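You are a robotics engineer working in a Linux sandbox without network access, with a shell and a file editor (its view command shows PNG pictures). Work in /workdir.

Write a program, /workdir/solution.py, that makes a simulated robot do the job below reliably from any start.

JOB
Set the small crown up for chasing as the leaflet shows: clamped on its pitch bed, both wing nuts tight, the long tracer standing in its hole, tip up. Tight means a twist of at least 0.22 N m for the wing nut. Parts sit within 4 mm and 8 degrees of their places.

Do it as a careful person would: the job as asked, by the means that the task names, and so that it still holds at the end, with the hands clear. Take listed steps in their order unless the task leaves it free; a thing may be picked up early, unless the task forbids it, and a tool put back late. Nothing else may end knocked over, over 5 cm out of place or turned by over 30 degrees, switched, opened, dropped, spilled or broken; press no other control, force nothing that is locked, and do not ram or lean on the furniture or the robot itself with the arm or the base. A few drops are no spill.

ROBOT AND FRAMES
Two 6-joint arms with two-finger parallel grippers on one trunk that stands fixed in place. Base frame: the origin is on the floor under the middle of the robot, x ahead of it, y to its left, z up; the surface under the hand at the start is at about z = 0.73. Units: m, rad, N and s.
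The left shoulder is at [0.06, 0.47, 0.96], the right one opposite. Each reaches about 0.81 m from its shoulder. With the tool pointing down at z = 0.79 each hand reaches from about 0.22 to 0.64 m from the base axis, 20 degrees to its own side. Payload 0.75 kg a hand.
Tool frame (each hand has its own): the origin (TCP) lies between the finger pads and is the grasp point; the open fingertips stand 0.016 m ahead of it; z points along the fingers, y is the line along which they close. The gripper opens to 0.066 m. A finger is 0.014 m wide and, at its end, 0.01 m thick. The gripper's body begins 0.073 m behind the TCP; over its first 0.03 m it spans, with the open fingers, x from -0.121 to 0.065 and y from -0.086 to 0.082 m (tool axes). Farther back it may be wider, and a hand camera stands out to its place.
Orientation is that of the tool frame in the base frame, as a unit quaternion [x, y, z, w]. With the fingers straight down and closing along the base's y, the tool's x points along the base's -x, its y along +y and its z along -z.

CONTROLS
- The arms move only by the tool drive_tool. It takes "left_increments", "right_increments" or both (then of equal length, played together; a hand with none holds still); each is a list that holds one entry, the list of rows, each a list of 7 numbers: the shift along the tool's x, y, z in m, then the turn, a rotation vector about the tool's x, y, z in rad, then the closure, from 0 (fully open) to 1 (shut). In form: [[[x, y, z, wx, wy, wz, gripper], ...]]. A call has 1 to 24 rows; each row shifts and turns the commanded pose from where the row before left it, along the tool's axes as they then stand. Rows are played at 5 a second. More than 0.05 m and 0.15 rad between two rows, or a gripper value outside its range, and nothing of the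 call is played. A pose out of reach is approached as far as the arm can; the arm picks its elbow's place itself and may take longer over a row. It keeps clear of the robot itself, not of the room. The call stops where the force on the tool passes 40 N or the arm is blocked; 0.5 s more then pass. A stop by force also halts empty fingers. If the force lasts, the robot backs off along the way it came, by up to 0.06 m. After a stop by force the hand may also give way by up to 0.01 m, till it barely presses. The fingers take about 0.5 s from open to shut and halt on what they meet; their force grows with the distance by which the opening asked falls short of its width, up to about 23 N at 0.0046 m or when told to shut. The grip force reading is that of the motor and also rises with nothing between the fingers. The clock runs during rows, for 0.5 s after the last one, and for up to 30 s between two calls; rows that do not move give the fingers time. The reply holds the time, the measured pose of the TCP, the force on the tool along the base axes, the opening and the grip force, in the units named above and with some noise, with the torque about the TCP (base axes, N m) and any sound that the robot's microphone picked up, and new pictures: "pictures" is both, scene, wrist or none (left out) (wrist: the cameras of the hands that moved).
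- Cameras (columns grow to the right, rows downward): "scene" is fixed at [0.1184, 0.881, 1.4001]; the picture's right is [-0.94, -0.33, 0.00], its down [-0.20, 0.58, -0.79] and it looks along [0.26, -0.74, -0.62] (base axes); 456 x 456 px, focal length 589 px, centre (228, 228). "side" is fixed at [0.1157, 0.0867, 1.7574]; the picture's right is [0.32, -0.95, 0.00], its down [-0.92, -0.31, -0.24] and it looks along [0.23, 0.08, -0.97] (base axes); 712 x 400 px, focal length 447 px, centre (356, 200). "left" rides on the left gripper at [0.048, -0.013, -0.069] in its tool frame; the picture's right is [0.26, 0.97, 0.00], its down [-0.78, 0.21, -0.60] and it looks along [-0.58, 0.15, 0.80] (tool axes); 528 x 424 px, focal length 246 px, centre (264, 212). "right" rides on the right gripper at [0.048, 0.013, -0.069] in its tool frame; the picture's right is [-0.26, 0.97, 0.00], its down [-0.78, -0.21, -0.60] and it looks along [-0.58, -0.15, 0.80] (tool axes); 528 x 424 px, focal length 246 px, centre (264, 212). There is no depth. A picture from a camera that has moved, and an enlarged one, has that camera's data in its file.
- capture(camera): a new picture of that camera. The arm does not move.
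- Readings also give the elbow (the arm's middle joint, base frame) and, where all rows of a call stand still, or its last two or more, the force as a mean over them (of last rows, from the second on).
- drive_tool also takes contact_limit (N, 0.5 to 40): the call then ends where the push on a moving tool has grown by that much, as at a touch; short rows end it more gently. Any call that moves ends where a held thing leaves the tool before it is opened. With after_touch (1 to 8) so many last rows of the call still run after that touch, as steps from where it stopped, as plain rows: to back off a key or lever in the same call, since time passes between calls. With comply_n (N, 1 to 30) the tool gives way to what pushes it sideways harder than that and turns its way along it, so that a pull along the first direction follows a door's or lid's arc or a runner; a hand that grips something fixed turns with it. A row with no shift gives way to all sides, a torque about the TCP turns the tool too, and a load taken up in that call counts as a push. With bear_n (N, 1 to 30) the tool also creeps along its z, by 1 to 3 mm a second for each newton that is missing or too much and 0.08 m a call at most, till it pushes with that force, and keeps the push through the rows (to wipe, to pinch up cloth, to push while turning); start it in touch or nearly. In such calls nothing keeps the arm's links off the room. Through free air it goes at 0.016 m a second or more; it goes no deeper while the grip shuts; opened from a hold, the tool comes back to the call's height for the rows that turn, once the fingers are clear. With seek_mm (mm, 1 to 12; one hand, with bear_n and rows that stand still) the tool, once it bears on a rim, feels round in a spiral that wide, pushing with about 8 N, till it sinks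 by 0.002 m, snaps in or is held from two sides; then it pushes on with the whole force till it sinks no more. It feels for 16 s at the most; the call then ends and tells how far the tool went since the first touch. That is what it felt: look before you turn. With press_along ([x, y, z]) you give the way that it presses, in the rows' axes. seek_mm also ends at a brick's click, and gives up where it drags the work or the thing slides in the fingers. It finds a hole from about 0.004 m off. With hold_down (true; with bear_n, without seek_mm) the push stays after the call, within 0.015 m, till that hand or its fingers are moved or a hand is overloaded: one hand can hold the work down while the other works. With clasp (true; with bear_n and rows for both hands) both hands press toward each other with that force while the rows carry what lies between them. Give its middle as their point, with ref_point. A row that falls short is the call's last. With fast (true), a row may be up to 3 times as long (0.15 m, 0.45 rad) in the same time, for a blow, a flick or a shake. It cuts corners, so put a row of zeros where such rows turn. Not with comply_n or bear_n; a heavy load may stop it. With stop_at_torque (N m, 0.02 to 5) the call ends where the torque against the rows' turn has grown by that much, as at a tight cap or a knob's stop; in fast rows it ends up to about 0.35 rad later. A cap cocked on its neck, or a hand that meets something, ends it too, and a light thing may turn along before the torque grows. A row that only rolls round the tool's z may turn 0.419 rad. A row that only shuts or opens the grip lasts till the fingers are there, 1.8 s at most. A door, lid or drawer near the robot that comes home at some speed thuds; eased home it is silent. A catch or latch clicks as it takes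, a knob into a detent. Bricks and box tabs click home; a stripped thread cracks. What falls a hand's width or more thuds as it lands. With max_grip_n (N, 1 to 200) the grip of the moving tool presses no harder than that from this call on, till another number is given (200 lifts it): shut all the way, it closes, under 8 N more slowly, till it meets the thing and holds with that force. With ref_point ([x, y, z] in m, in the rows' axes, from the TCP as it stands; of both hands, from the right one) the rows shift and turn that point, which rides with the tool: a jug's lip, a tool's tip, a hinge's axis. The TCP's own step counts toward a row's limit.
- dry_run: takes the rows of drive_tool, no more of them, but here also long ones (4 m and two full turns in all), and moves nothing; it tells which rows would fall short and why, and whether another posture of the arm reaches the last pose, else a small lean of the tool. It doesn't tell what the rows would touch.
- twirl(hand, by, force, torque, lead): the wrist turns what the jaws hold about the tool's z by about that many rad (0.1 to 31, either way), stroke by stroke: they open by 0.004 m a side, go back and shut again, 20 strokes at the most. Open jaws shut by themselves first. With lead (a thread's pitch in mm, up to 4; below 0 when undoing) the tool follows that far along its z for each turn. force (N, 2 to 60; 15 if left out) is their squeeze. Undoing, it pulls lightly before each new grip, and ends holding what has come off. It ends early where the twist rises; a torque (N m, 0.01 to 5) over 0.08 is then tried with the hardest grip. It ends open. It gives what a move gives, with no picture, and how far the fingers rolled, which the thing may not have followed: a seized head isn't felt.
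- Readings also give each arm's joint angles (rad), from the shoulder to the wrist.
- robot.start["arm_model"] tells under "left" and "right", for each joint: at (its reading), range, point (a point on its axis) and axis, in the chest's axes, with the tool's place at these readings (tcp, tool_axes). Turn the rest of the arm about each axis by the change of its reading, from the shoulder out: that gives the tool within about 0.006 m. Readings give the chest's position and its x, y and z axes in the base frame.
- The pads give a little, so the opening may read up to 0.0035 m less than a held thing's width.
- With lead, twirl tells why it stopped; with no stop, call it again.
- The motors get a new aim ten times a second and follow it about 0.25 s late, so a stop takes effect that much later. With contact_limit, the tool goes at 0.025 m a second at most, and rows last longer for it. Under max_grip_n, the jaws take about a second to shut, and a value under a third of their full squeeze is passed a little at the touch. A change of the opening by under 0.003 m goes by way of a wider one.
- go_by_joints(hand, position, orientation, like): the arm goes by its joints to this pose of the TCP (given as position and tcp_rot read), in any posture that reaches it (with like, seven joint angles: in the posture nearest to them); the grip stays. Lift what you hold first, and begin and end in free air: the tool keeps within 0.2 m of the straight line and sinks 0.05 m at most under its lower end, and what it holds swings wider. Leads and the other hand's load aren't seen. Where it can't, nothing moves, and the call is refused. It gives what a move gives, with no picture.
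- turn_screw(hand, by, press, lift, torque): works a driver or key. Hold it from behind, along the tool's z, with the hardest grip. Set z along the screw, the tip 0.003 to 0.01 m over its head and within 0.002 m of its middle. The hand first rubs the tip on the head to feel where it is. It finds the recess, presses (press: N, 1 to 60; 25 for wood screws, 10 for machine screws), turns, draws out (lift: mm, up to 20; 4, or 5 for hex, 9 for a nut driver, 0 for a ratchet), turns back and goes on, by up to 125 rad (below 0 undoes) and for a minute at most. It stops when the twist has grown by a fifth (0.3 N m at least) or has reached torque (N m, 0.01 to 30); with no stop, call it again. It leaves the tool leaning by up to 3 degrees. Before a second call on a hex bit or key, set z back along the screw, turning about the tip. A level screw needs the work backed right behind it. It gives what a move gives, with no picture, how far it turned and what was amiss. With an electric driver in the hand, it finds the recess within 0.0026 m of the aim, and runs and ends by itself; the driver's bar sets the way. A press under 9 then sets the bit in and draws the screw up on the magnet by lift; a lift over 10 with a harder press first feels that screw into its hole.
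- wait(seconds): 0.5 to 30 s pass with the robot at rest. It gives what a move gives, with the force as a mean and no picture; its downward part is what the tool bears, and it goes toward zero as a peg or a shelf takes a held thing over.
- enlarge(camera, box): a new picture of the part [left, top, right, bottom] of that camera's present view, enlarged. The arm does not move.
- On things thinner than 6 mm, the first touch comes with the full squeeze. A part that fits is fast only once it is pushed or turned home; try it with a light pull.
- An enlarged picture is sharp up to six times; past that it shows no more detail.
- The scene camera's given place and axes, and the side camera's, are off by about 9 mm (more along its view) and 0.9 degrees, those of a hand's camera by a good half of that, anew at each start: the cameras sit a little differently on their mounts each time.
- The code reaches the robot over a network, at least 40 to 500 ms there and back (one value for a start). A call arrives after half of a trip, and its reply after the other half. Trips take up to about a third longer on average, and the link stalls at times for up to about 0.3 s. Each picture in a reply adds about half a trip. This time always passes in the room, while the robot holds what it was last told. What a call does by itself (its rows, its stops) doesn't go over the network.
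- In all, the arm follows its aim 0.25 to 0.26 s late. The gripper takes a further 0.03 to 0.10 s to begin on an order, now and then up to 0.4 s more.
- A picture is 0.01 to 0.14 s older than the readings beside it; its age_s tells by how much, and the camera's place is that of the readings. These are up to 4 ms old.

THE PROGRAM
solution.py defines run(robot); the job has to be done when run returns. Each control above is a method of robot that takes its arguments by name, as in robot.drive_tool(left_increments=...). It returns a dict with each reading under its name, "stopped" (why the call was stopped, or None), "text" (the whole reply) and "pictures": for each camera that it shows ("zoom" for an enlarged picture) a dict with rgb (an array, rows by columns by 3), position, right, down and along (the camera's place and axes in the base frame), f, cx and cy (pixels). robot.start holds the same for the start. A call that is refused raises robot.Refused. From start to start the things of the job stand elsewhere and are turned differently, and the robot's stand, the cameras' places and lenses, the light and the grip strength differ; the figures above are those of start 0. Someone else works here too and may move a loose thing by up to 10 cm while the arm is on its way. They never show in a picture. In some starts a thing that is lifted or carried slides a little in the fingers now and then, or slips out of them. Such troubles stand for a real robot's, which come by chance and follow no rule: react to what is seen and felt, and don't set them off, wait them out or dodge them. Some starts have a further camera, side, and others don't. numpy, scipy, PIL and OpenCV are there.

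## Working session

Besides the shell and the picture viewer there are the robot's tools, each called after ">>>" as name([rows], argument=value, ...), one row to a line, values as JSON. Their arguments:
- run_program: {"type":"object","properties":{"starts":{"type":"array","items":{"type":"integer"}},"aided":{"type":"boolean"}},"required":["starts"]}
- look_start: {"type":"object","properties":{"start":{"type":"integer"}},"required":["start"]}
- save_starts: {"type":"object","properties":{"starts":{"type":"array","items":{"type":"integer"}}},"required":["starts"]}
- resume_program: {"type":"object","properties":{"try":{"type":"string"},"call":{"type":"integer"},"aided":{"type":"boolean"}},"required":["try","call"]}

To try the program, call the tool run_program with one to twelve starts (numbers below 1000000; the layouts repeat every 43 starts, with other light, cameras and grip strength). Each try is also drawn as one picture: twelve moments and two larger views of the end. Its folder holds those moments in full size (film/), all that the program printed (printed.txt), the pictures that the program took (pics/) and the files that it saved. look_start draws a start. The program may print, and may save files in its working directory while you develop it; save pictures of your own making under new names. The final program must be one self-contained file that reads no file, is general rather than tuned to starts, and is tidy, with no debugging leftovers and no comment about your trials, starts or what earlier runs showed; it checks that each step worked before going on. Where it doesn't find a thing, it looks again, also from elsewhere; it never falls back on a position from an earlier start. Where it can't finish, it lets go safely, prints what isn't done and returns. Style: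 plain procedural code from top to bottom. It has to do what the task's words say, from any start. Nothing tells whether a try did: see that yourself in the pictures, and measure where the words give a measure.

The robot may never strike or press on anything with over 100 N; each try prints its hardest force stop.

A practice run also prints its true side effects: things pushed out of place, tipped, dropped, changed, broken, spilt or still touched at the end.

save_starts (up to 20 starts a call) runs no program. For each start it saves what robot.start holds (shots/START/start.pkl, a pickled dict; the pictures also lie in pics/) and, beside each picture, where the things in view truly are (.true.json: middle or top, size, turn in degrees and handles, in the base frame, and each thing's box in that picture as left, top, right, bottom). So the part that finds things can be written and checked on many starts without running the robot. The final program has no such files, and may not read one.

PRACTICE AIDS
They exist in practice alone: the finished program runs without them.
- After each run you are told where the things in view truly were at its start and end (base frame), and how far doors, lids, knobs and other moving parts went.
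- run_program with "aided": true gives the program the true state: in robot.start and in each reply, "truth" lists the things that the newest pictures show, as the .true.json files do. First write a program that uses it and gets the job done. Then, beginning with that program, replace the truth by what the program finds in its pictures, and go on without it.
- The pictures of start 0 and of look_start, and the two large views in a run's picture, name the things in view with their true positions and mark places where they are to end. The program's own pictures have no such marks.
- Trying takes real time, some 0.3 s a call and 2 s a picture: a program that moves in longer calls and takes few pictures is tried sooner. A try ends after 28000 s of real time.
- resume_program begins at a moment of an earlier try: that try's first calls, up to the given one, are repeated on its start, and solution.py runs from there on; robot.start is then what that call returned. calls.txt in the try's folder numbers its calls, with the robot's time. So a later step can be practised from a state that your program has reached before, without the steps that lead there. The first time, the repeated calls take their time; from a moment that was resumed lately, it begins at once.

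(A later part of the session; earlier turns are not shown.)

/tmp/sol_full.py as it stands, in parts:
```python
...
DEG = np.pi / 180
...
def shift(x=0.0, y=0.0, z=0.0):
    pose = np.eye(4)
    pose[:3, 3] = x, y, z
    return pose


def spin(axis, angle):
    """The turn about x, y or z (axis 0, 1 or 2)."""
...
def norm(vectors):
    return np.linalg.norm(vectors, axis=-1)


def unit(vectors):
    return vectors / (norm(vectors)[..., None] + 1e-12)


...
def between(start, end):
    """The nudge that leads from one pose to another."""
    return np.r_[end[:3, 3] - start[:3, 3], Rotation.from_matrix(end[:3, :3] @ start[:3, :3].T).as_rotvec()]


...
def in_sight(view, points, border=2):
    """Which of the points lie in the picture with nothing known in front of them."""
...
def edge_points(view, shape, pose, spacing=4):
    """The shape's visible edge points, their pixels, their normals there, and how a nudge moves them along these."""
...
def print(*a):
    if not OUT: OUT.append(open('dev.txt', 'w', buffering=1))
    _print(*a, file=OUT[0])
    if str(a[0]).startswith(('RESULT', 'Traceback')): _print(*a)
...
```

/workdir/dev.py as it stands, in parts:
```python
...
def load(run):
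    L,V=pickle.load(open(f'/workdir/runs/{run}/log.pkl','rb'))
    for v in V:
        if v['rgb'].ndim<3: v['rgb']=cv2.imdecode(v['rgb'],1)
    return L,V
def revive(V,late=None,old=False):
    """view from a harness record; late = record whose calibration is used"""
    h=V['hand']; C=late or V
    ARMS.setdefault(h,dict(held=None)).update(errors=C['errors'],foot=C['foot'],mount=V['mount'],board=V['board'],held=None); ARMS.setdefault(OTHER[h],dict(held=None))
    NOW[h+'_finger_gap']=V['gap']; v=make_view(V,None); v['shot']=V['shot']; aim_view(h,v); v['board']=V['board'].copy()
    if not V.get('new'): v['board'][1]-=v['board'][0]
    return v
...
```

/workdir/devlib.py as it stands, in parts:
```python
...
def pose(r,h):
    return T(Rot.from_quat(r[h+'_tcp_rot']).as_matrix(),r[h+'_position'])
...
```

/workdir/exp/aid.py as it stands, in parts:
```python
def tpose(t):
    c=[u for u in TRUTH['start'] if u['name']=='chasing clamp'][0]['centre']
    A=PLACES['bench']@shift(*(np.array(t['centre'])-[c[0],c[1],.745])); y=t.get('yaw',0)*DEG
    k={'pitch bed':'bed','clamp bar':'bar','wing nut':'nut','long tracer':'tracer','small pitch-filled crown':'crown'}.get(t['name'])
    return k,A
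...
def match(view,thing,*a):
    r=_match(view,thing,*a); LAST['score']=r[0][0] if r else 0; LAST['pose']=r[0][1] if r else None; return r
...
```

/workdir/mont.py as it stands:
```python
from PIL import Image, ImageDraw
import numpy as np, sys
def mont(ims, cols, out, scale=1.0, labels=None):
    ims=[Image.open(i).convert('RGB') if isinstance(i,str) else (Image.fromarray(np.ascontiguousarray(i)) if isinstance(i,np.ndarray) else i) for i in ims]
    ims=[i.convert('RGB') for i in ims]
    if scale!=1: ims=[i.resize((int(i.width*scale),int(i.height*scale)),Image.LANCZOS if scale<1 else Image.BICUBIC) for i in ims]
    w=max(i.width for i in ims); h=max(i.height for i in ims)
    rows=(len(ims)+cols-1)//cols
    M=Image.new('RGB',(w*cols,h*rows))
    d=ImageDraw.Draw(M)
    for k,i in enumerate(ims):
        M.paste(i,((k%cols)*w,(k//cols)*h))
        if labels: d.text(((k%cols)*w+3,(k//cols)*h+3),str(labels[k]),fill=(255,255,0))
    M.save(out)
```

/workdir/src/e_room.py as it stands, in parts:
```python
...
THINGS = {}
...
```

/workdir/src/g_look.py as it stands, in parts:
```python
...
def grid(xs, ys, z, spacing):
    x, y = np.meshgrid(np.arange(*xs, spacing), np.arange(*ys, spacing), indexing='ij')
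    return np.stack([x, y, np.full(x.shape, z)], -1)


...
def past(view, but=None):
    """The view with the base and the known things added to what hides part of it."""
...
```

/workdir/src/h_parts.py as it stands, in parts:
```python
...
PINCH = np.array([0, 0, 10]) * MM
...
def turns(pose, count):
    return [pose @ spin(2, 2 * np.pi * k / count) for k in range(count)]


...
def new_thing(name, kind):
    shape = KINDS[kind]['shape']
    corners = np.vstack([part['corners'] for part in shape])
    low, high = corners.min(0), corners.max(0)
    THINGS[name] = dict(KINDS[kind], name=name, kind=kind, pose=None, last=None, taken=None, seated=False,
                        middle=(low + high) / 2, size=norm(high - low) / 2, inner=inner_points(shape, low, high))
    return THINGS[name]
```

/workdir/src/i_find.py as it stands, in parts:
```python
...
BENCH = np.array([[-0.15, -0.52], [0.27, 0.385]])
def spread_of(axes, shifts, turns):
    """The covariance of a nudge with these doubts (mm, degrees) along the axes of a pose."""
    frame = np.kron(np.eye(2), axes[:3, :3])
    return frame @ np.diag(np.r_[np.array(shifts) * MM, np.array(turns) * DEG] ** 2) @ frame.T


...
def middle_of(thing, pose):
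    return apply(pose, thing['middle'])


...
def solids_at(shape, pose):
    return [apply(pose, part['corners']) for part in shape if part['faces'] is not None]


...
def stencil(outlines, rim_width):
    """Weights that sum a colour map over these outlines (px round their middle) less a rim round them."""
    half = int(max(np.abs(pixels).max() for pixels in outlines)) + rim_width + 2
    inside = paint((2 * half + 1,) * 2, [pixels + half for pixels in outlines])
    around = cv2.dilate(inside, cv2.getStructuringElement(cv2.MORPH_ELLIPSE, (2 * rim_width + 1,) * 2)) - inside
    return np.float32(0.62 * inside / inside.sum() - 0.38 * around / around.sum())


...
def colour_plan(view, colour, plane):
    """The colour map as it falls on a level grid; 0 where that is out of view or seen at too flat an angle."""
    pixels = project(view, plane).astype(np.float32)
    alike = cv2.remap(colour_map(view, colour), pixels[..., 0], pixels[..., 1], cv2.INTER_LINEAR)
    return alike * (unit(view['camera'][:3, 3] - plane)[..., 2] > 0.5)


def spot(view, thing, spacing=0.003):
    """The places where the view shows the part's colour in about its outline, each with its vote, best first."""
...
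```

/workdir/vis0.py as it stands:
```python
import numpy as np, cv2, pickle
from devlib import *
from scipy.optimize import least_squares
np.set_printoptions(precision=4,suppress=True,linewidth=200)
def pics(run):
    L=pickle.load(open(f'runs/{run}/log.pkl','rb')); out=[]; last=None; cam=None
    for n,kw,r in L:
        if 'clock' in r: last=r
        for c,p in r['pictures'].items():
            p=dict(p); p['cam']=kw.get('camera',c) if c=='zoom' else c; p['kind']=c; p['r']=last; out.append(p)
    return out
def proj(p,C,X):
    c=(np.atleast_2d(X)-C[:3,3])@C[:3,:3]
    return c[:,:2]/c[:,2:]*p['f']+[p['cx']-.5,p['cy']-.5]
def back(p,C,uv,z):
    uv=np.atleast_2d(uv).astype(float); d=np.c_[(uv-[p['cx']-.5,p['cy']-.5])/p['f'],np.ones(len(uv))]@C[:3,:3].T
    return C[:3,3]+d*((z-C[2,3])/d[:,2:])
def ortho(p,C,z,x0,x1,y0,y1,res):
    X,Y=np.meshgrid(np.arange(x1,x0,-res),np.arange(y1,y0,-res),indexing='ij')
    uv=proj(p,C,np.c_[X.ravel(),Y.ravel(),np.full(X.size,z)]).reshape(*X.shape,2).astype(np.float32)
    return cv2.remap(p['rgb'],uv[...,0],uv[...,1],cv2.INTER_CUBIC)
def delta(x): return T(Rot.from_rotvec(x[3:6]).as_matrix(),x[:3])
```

View /workdir/pics/m1.png

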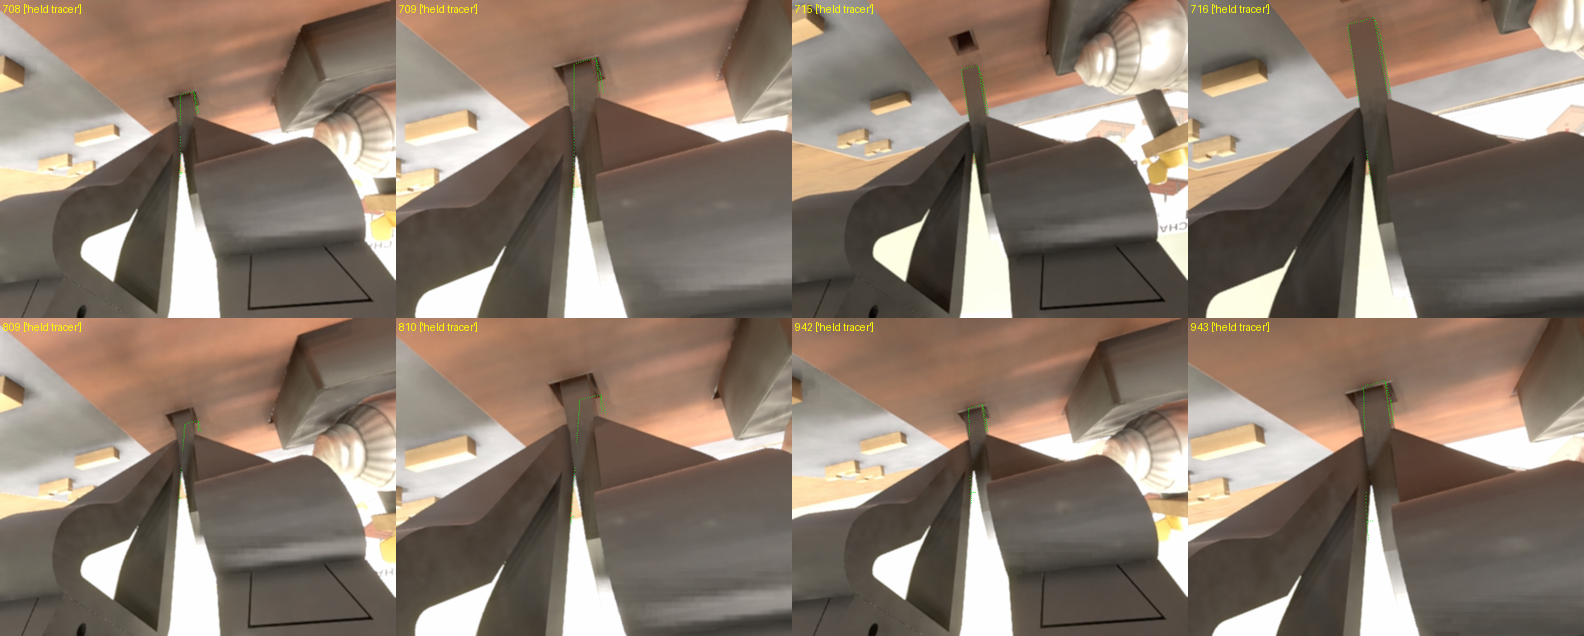

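View /workdir/pics/m.png

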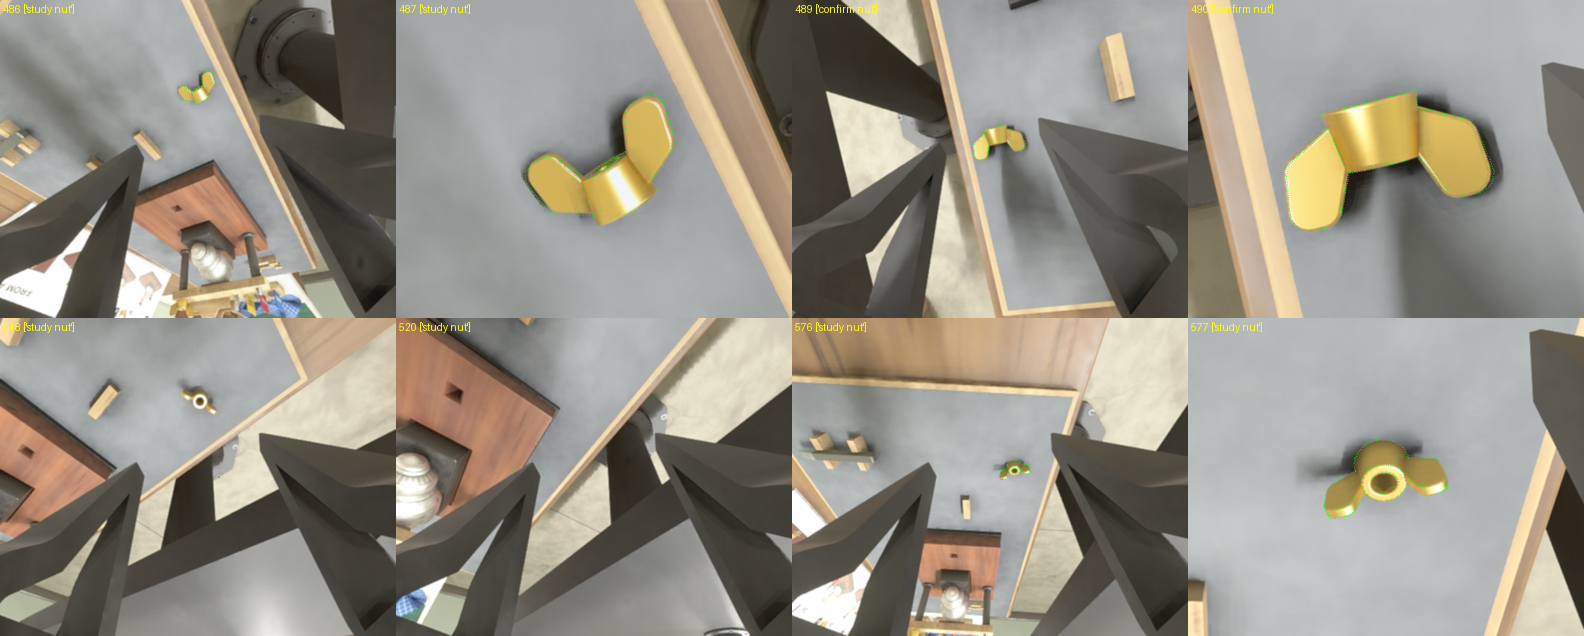

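```bash
cd /workdir && cat dev.py an51.py; cat > an53.py <<'E'
from dev import *
L,V=load(sys.argv[1]); kind=sys.argv[2]
for v in V:
    if int(sys.argv[3])<=v['n']<=int(sys.argv[4]) and v['f']<300:
        w=revive(v); t=THINGS[kind]
        print(v['n'],v['hand'],v['board'],[(round(float(a),2),(p*1e3).round().astype(int)[:2].tolist()) for a,p in spot(w,t)])
E
python3 an53.py 042_start61 nut 484 577
```

```text
import glob,os,pickle,sys
for f in sorted(glob.glob('/workdir/src/[a-y]_*.py')): exec(compile(open(f).read(),f,'exec'))
from mont import mont
from plot import plot
import devlib as dl
from vis0 import pics
np.set_printoptions(precision=3,suppress=True,linewidth=200)
def overlay(view,items,scale=1,cols=((0,255,0),(255,0,255),(0,255,255),(255,255,0),(255,0,0))):
    im=cv2.resize(np.clip(view['rgb'],0,255).astype(np.uint8),None,fx=scale,fy=scale,interpolation=cv2.INTER_CUBIC)
    for k,(shape,pose) in enumerate(items):
        px=edge_points(view,shape,pose,3/scale)[0]
        for u,v in np.round((px+.5)*scale-.5).astype(int): im[v,u]=cols[k%len(cols)]
    return im
def offline_calib(s,n=None):
    """calibrate ARMS from cams.pkl sightings of start s"""
    out=pickle.load(open('cams.pkl','rb'))[s]
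    st=pickle.load(open(f'shots/{s}/start.pkl','rb')); set_up_arms(st); B=out[0]['B']
    for h in HANDS:
        ARMS[h]['foot']=inv(B)@ARMS[h]['foot']
        for o in [o for o in out if o['h']==h and o['sc']>.68 and o['n']>200][:n]:
            C=shift(*-ARMS[h]['shoulder'])@B@o['C0']
            w=np.linalg.inv(np.linalg.inv(o['info'])+WOBBLE)
            ARMS[h]['sightings'].append(((o['q'],inv(links(h,o['q'])[-1])@C),o['C'],w))
        learn_errors(h); learn_errors(h)
def offview(p):
    h=p['cam']; NOW.update(p['r']); q=read_angles(h)
    return make_view(p,true_camera(h,(q,inv(links(h,q)[-1])@read_camera(h,p)),ARMS[h]['errors']))
import fit0
def sheet(p,C,O,U,V,ur,vr,res=.0002,grid=.01,gam=.6): return fit0.sheet(p,C,O,U,V,ur,vr,res,grid,gam)
def offview(p):
    h=p['cam']; NOW.update(p['r']); q=read_angles(h)
    v=make_view(p,true_camera(h,(q,inv(links(h,q)[-1])@read_camera(h,p)),ARMS[h]['errors']))
    v['hiding']=fingers_at(v['camera']@inv(mount(h)),NOW[h+'_finger_gap']); return v
def true_poses(s,th=None):
    from tab2 import truth
    c=[t for t in truth(s) if t['name']=='chasing clamp'][0]['centre']; out=[]
    for t in th or truth(s):
        A=shift(*(np.array(t['centre'])-[c[0],c[1],.745])); y=t.get('yaw',0)*DEG
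        if t['name']=='pitch bed': out.append(('bed',A@spin(2,y+90*DEG)@shift(z=-.015)))
        if t['name']=='clamp bar': out.append(('bar',A@spin(2,y+90*DEG)@shift(z=-.0045)))
        if t['name']=='wing nut': out.append(('nut',A@spin(2,y)@shift(z=-.011)))
        if t['name']=='long tracer': out.append(('tracer',A@spin(1,90*DEG)))
        if t['name'].startswith('small pitch'): out.append(('crown',A@spin(2,y)@spin(0,-90*DEG)))
    return out
SHAPES=dict(bed=BED,bar=BAR,nut=NUT,tracer=TRACER,crown=CROWN)
def crop(v,shape,pose,size=300,pad=1.15,gam=.7,extra=[]):
    px=project(v,apply(pose,np.vstack([p['corners'] for p in shape]))); c=(px.min(0)+px.max(0))/2; k=size/((px.max(0)-px.min(0)).max()*pad)
    M=np.array([[k,0,size/2-k*c[0]],[0,k,size/2-k*c[1]]])
    w=dict(v,rgb=255*(np.clip(cv2.warpAffine(v['rgb'],M,(size,size),flags=cv2.INTER_CUBIC),0,255)/255)**gam,f=v['f']*k,centre=v['centre']*k+M[:,2])
    return overlay(w,[(shape,pose)]+extra)
def load(run):
    L,V=pickle.load(open(f'/workdir/runs/{run}/log.pkl','rb'))
    for v in V:
        if v['rgb'].ndim<3: v['rgb']=cv2.imdecode(v['rgb'],1)
    return L,V
def revive(V,late=None,old=False):
    """view from a harness record; late = record whose calibration is used"""
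    h=V['hand']; C=late or V
    ARMS.setdefault(h,dict(held=None)).update(errors=C['errors'],foot=C['foot'],mount=V['mount'],board=V['board'],held=None); ARMS.setdefault(OTHER[h],dict(held=None))
    NOW[h+'_finger_gap']=V['gap']; v=make_view(V,None); v['shot']=V['shot']; aim_view(h,v); v['board']=V['board'].copy()
    if not V.get('new'): v['board'][1]-=v['board'][0]
    return v
def rect(v,frame,xs,ys,res=.00025,gam=.6,grid_=.01):
    P=apply(frame,grid(xs,ys,0,res)); im=255*(np.clip(sample(v['rgb'],project(v,P)),0,255)/255)**gam
    im=np.ascontiguousarray(im.astype(np.uint8))
    if grid_:
        for x in np.arange(np.ceil(xs[0]/grid_),xs[1]/grid_):
            for y in np.arange(np.ceil(ys[0]/grid_),ys[1]/grid_):
                cv2.circle(im,(int(round((y*grid_-ys[0])/res)),int(round((x*grid_-xs[0])/res))),2 if x==0 or y==0 else 1,(0,255,0) if x==0 or y==0 else (255,255,0),-1)
    return im
from dev import *
L,V=load(sys.argv[1]); kind=sys.argv[2]; place=np.array([float(x) for x in sys.argv[3].split(',')])*MM; ims=[]
THINGS.clear(); t=new_thing(kind,kind)
for n in map(int,sys.argv[4:]):
    v=[v for v in V if v['n']<=n][-1]; w=revive(v)
    px=project(w,place); u,vv=px.astype(int)
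    if 3<u<524 and 3<vv<420: print(n,'px',px,'rgb',w['rgb'][vv,u],'rel',log_colour(w['rgb'][vv-1:vv+2,u-1:u+2]).mean((0,1))-w['board'],COLOURS[t['colour']])
    print(n,[(round(float(a),2),(p*1e3).round()) for a,p in spot(w,t)])
    im=np.clip(w['rgb'],0,255).astype(np.uint8).copy(); cv2.circle(im,(int(u),int(vv)),12,(0,255,0)); ims+= [im,np.repeat(((colour_map(w,t['colour'])+1)*127).astype(np.uint8)[...,None],3,2)]
mont(ims,4 if len(ims)>4 else 2,'pics/m.png',.75 if len(ims)>4 else 1)Traceback (most recent call last):
  File "/workdir/an53.py", line 5, in <module>
    w=revive(v); t=THINGS[kind]
                   ~~~~~~^^^^^^
KeyError: 'nut'
```

```bash
cd /workdir && cat > an53.py <<'E'
from dev import *
L,V=load(sys.argv[1]); kind=sys.argv[2]; t=new_thing(kind,kind)
for v in V:
    if int(sys.argv[3])<=v['n']<=int(sys.argv[4]) and v['f']<300:
        w=revive(v)
        print(v['n'],v['hand'],v['board'],[(round(float(a),2),(p*1e3).round().astype(int)[:2].tolist()) for a,p in spot(w,t)])
E
python3 an53.py 042_start61 nut 484 577; python3 an51.py 042_start61 nut -92,-272,11 518 528 530 532
```

```text
486 right [-0.022  0.024  5.027] [(0.51, [-118, -223]), (0.17, [-1, -187])]
489 right [-0.023  0.02   5.022] [(0.59, [-118, -223]), (0.18, [-70, -232])]
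518 right [-0.024  0.022  5.051] [(0.18, [-112, -145])]
520 right [-0.023  0.019  5.013] [(0.17, [-103, -28])]
522 right [-0.022  0.032  5.032] [(0.17, [-10, -4]), (0.17, [-100, -145])]
525 left [-0.005  0.039  5.045] [(0.17, [248, 155])]
527 left [-0.005  0.038  4.973] [(0.58, [128, -112]), (0.18, [167, -154]), (0.16, [152, 182]), (0.16, [-112, 143])]
530 right [-0.023  0.025  5.048] [(0.16, [161, -196]), (0.16, [-82, -154])]
532 right [-0.024  0.028  5.079] [(0.16, [245, -199])]
534 right [-0.024  0.031  4.96 ] [(0.18, [200, -184]), (0.18, [182, -10])]
536 right [-0.025  0.028  4.943] [(0.18, [110, -160]), (0.16, [269, -73])]
538 right [-0.024  0.026  5.08 ] [(0.33, [-88, -268]), (0.17, [62, -271]), (0.17, [206, -181])]
540 right [-0.025  0.029  5.153] [(0.22, [68, -190]), (0.17, [101, -262]), (0.16, [263, -178])]
543 right [-0.023  0.023  5.06 ] [(0.19, [-88, -286]), (0.17, [131, -79]), (0.16, [-22, -172])]
545 right [-0.023  0.028  5.087] [(0.18, [227, -91]), (0.17, [92, -193])]
548 left [-0.007  0.043  4.857] [(0.17, [158, 95])]
550 left [-0.005  0.041  4.837] [(0.18, [119, 188])]
552 left [-0.005  0.039  5.002] [(0.17, [170, 77]), (0.17, [14, 182])]
554 left [-0.006  0.044  4.89 ] [(0.53, [71, -25]), (0.41, [92, -58])]
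556 left [-0.003  0.042  5.018] [(0.35, [149, 50]), (0.22, [188, 44]), (0.21, [-34, 53]), (0.16, [-106, 248])]
558 left [-0.005  0.038  4.929] [(0.16, [-145, 347])]
561 right [-0.022  0.033  4.985] [(0.47, [149, 83]), (0.26, [-94, -268]), (0.25, [185, 77]), (0.18, [83, -103])]
563 right [-0.025  0.026  5.04 ] [(0.16, [122, -292])]
565 right [-0.024  0.027  4.984] [(0.16, [74, 53])]
567 right [-0.023  0.028  5.016] [(0.17, [209, -43]), (0.17, [44, 11])]
569 right [-0.025  0.027  4.876] [(0.17, [260, 101]), (0.17, [116, -40])]
571 right [-0.023  0.029  5.013] [(0.19, [89, -148]), (0.18, [224, -46])]
573 right [-0.023  0.025  5.117] [(0.17, [-55, -352])]
576 right [-0.023  0.023  5.091] [(0.48, [-91, -277]), (0.18, [20, -259]), (0.17, [-139, -316])]
518 px [265.996 110.636] rgb [54.713 36.515  0.763] rel [ 0.359  1.174 -1.633] ((0.25, 0.72, -0.3), (0.32, 0.47, 1.4))
518 [(0.18, array([-112., -145.,   11.]))]
528 px [134.516 314.458] rgb [168.157 141.425  84.863] rel [ 0.167  0.258 -0.071] ((0.25, 0.72, -0.3), (0.32, 0.47, 1.4))
528 [(0.58, array([ 128., -112.,   11.])), (0.18, array([ 167., -154.,   11.])), (0.16, array([152., 182.,  11.])), (0.16, array([-112.,  143.,   11.]))]
530 px [332.92   65.473] rgb [45.214 28.183  2.045] rel [ 0.385  0.759 -1.668] ((0.25, 0.72, -0.3), (0.32, 0.47, 1.4))
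530 [(0.16, array([ 161., -196.,   11.])), (0.16, array([ -82., -154.,   11.]))]
532 [(0.16, array([ 245., -199.,   11.]))]
```

View /workdir/pics/m.png

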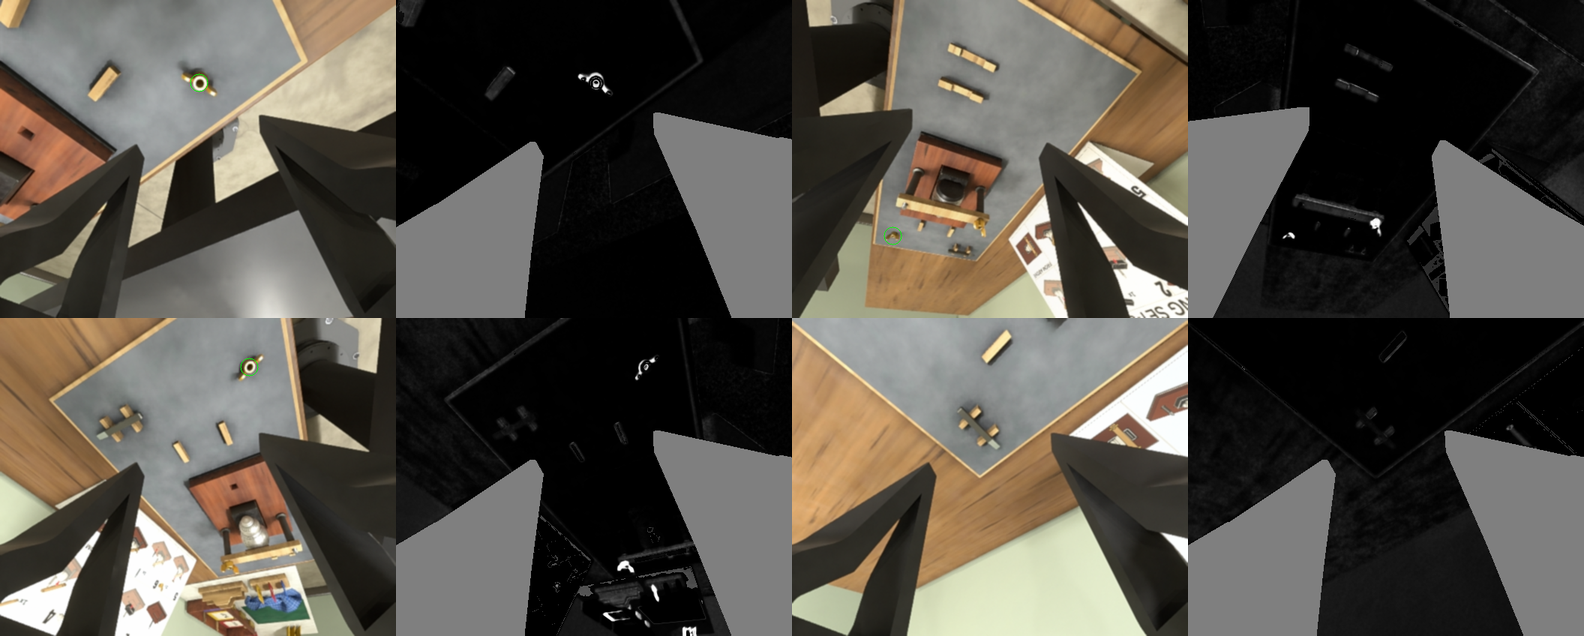

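```bash
cd /workdir && cp -r src src_bak9 && cat > an54.py <<'E'
# narrow vs broad in-hand fits
from dev import *
import glob
for d in sorted(sum([glob.glob(f'runs/{p}_start*') for p in sys.argv[1:]],[])):
    if not os.path.exists(d+'/log.pkl'): continue
    L,V=pickle.load(open(d+'/log.pkl','rb'))
    for k,v in enumerate(V):
        if not any(t.startswith('held') for t in v.get('tags',[])) or v['held'] is None or not v.get('new'): continue
        name,inh=v['held']; kind=name.split()[-1]
        moved=norm(between(v['fit'][1],revive(dict(v,rgb=np.zeros((4,4,3))))['tool']@inh)[3:])/DEG
        if moved<12: continue
        THINGS.clear()
        for n,p in v['things'].items(): new_thing(n,n.split()[-1])['pose']=p
        t=THINGS[name]; u=V[k-1] if v['f']>300 else v
        view,near=[revive(dict(x,rgb=cv2.imdecode(x['rgb'],1))) for x in (u,v)]; t['in_hand']=inh; t['seated']=True
        pinch=view['tool']@shift(*PINCH); spread=spread_of(view['tool'],(3,1,3),t['wobble']); out=[]
        for shifts,swings in (((0,),(0,)),((-0.005,0,0.005),(-36,-24,-12,0,12,24,36))):
            starts=[pinch@shift(x,0,z)@spin(1,s*DEG)@shift(*-PINCH)@inh for x in shifts for z in shifts for s in swings]
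            fits=match(view,t,starts,spread,(16,8,4,3)); sc,pose=match(near,t,[p for _,p in fits[:3]],spread,(12,6,4,3))[0]
            out.append('s%.2f n%d rot%.0f tilt%.0f'%(sc,len(edge_points(past(near,t),t['shape'],pose)[0]),norm(between(pose,view['tool']@inh)[3:])/DEG,np.arccos(pose[2,2])/DEG))
        nm={'bed':'pitch bed','bar':'clamp bar','nut':'wing nut','tracer':'long tracer','crown':'small pitch-filled crown'}[kind]
        print(d[5:],v['n'],name,'z%.0f'%(pose[2,3]*1e3),out,'true tilt',[x.get('tilt') for x in v['truth'] or [] if x['name']==nm])
E
python3 an54.py 036 037 038 039 040 041 042 2>&1 | tail -70
```

```text
036_start36 187 other nut z46 ['s0.33 n179 rot15 tilt38', 's0.66 n194 rot22 tilt39'] true tilt [0, 39]
036_start6 221 nut z42 ['s0.00 n9 rot1 tilt17', 's0.41 n49 rot36 tilt39'] true tilt [0, 18]
036_start6 225 nut z176 ['s0.26 n68 rot2 tilt2', 's0.58 n30 rot43 tilt43'] true tilt [0, 40]
036_start6 567 nut z46 ['s0.00 n11 rot1 tilt1', 's0.26 n45 rot35 tilt35'] true tilt [0, 8]
038_start77 139 crown z143 ['s0.38 n243 rot1 tilt93', 's0.58 n312 rot18 tilt111'] true tilt [70]
042_start47 709 tracer z57 ['s0.36 n35 rot2 tilt1', 's0.38 n33 rot33 tilt33'] true tilt [0]
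042_start47 713 tracer z105 ['s0.38 n96 rot18 tilt18', 's0.43 n80 rot32 tilt32'] true tilt [34]
042_start47 734 tracer z61 ['s0.37 n36 rot2 tilt2', 's0.45 n23 rot36 tilt36'] true tilt [1]
042_start47 738 tracer z102 ['s0.21 n46 rot4 tilt4', 's0.43 n59 rot36 tilt35'] true tilt [37]
042_start47 759 tracer z57 ['s0.37 n38 rot2 tilt2', 's0.37 n37 rot36 tilt36'] true tilt [3]
042_start47 763 tracer z105 ['s0.27 n63 rot5 tilt4', 's0.43 n80 rot37 tilt37'] true tilt [39]
042_start47 785 tracer z54 ['s0.36 n40 rot2 tilt1', 's0.44 n40 rot21 tilt21'] true tilt [2]
042_start47 789 tracer z108 ['s0.73 n120 rot16 tilt16', 's0.76 n110 rot21 tilt21'] true tilt [22]
042_start47 810 tracer z61 ['s0.38 n42 rot2 tilt1', 's0.49 n26 rot34 tilt34'] true tilt [4]
042_start47 814 tracer z102 ['s0.24 n56 rot3 tilt3', 's0.44 n62 rot36 tilt36'] true tilt [38]
042_start47 835 tracer z59 ['s0.36 n41 rot2 tilt1', 's0.47 n30 rot37 tilt37'] true tilt [2]
042_start47 841 tracer z109 ['s0.32 n57 rot4 tilt86', 's0.44 n64 rot38 tilt126'] true tilt [128]
042_start47 917 tracer z60 ['s0.35 n38 rot1 tilt2', 's0.34 n23 rot33 tilt32'] true tilt [1]
042_start47 921 tracer z102 ['s0.24 n103 rot6 tilt5', 's0.43 n83 rot29 tilt29'] true tilt [32]
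042_start47 943 tracer z56 ['s0.38 n40 rot2 tilt2', 's0.33 n32 rot35 tilt35'] true tilt [1]
```

```bash
cd /workdir && cat > an55.py <<'E'
# votes of spot at true places and elsewhere, for variants
from dev import *
import glob
NM={'bed':'pitch bed','bar':'clamp bar','nut':'wing nut','tracer':'long tracer','crown':'small pitch-filled crown'}
def votes_of(view,thing,close,kill,spacing=.003):
    plane=grid((-0.22,0.33),(-0.58,0.45),middle_of(thing,thing['rests'][0])[2],spacing)
    alike=colour_plan(view,thing['colour'],plane).astype(np.float32)
    if close: alike=np.where(alike==0,0,cv2.morphologyEx(np.where(alike==0,-1,alike),cv2.MORPH_CLOSE,cv2.getStructuringElement(cv2.MORPH_ELLIPSE,(close,close))))
    if kill: alike=np.where(alike==0,-kill,alike)
    alike=alike.astype(np.float32)
    votes=np.full(alike.shape,-1.)
    if 'st' not in thing:
        thing['st']=[stencil([(c-middle_of(thing,p@r))[:,1::-1]/spacing for c in solids_at(thing['shape'],p@r)],3) for r in thing['rests'] for p in turns(np.eye(4),24)]
    for s in thing['st']: votes=np.maximum(votes,cv2.filter2D(alike,-1,s,borderType=cv2.BORDER_REPLICATE))
    votes[((plane[...,:2]<BENCH[0])|(plane[...,:2]>BENCH[1])).any(-1)]=-1
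    return plane,votes
kind=sys.argv[1]; t=new_thing(kind,kind); R=[]
VAR=eval(sys.argv[2])
for d in sorted(sum([glob.glob(f'runs/{p}_start*') for p in sys.argv[3:]],[])):
    if not os.path.exists(d+'/log.pkl'): continue
    L,V=pickle.load(open(d+'/log.pkl','rb'))
    if not V or not V[-1].get('truth') : continue
    c=[u['centre'] for v in V for u in v['truth'] or [] if u['name']=='chasing clamp']
    if not c: continue
    c=c[0]
    for v in V:
        if v['f']>300 or v['n']<34 or v['n']>75 or not v.get('new'): continue
        w=revive(dict(v,rgb=cv2.imdecode(v['rgb'],1)))
        P=[np.array(u['centre'])-[c[0],c[1],.745] for u in v['truth'] if u['name']==NM[kind]]
        vis=[p for p in P if in_sight(w,p+np.array([[0,0,0],[.015,0,0],[-.015,0,0],[0,.015,0],[0,-.015,0]])).all() and unit(w['camera'][:3,3]-p)[2]>.55 and p[2]<.05]
        row=[]
        for var in VAR:
            plane,votes=votes_of(w,t,*var)
            tv=[votes[norm((plane-p)[...,:2])<.025].max() for p in vis]
            for p in P: votes[norm((plane-p)[...,:2])<.04+t['size']]=-1
            row.append((tv,votes.max()))
        R.append(row)
for k,var in enumerate(VAR):
    tv=np.array([x for r in R for x in r[k][0]]); fv=np.array([r[k][1] for r in R])
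    print(kind,var,'n',len(tv),'true pct 1,5,10,25,50',np.percentile(tv,[1,5,10,25,50]),'false 50,75,90,97',np.percentile(fv,[50,75,90,97]),'true<false',np.mean([x<r[k][1] for r in R for x in r[k][0]]).round(3))
E
(python3 an55.py nut "[(0,0),(0,1),(3,1),(5,1),(7,1)]" 041 042; python3 an55.py bar "[(0,0),(0,1),(5,1)]" 042) > o1.txt 2>&1 & (for k in tracer bed crown; do python3 an55.py $k "[(0,0),(0,1),(5,1)]" 042; done) > o2.txt 2>&1; wait; cat o1.txt o2.txt
```

```text
nut (0, 0) n 99 true pct 1,5,10,25,50 [0.129 0.252 0.303 0.354 0.421] false 50,75,90,97 [0.168 0.173 0.182 0.206] true<false 0.03
nut (0, 1) n 99 true pct 1,5,10,25,50 [0.14  0.252 0.306 0.357 0.427] false 50,75,90,97 [-0.099 -0.068 -0.021  0.248] true<false 0.0
nut (3, 1) n 99 true pct 1,5,10,25,50 [0.166 0.309 0.333 0.418 0.487] false 50,75,90,97 [-0.094 -0.06  -0.005  0.288] true<false 0.0
nut (5, 1) n 99 true pct 1,5,10,25,50 [0.227 0.321 0.345 0.421 0.504] false 50,75,90,97 [-0.081 -0.048  0.016  0.293] true<false 0.0
nut (7, 1) n 99 true pct 1,5,10,25,50 [0.234 0.333 0.362 0.428 0.513] false 50,75,90,97 [-0.067 -0.028  0.038  0.292] true<false 0.0
bar (0, 0) n 51 true pct 1,5,10,25,50 [0.291 0.375 0.416 0.486 0.547] false 50,75,90,97 [0.155 0.169 0.201 0.261] true<false 0.0
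bar (0, 1) n 51 true pct 1,5,10,25,50 [0.263 0.329 0.412 0.491 0.562] false 50,75,90,97 [0.017 0.06  0.145 0.272] true<false 0.0
bar (5, 1) n 51 true pct 1,5,10,25,50 [0.322 0.407 0.473 0.534 0.581] false 50,75,90,97 [0.045 0.103 0.194 0.316] true<false 0.0
tracer (0, 0) n 59 true pct 1,5,10,25,50 [0.268 0.344 0.48  0.519 0.569] false 50,75,90,97 [0.342 0.418 0.463 0.514] true<false 0.017
tracer (0, 1) n 59 true pct 1,5,10,25,50 [0.255 0.346 0.48  0.519 0.569] false 50,75,90,97 [0.351 0.434 0.497 0.527] true<false 0.017
tracer (5, 1) n 59 true pct 1,5,10,25,50 [0.323 0.376 0.477 0.509 0.535] false 50,75,90,97 [0.371 0.432 0.501 0.527] true<false 0.017
bed (0, 0) n 56 true pct 1,5,10,25,50 [0.35  0.366 0.384 0.418 0.464] false 50,75,90,97 [0.137 0.155 0.169 0.253] true<false 0.0
bed (0, 1) n 56 true pct 1,5,10,25,50 [0.354 0.371 0.393 0.424 0.488] false 50,75,90,97 [0.062 0.121 0.174 0.274] true<false 0.0
bed (5, 1) n 56 true pct 1,5,10,25,50 [0.41  0.426 0.433 0.47  0.506] false 50,75,90,97 [0.118 0.173 0.251 0.367] true<false 0.0
crown (0, 0) n 23 true pct 1,5,10,25,50 [0.434 0.448 0.471 0.538 0.582] false 50,75,90,97 [0.403 0.492 0.549 0.592] true<false 0.043
crown (0, 1) n 23 true pct 1,5,10,25,50 [0.434 0.448 0.471 0.538 0.582] false 50,75,90,97 [0.435 0.524 0.59  0.65 ] true<false 0.13
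crown (5, 1) n 23 true pct 1,5,10,25,50 [0.457 0.486 0.513 0.559 0.595] false 50,75,90,97 [0.47  0.55  0.616 0.656] true<false 0.174
```

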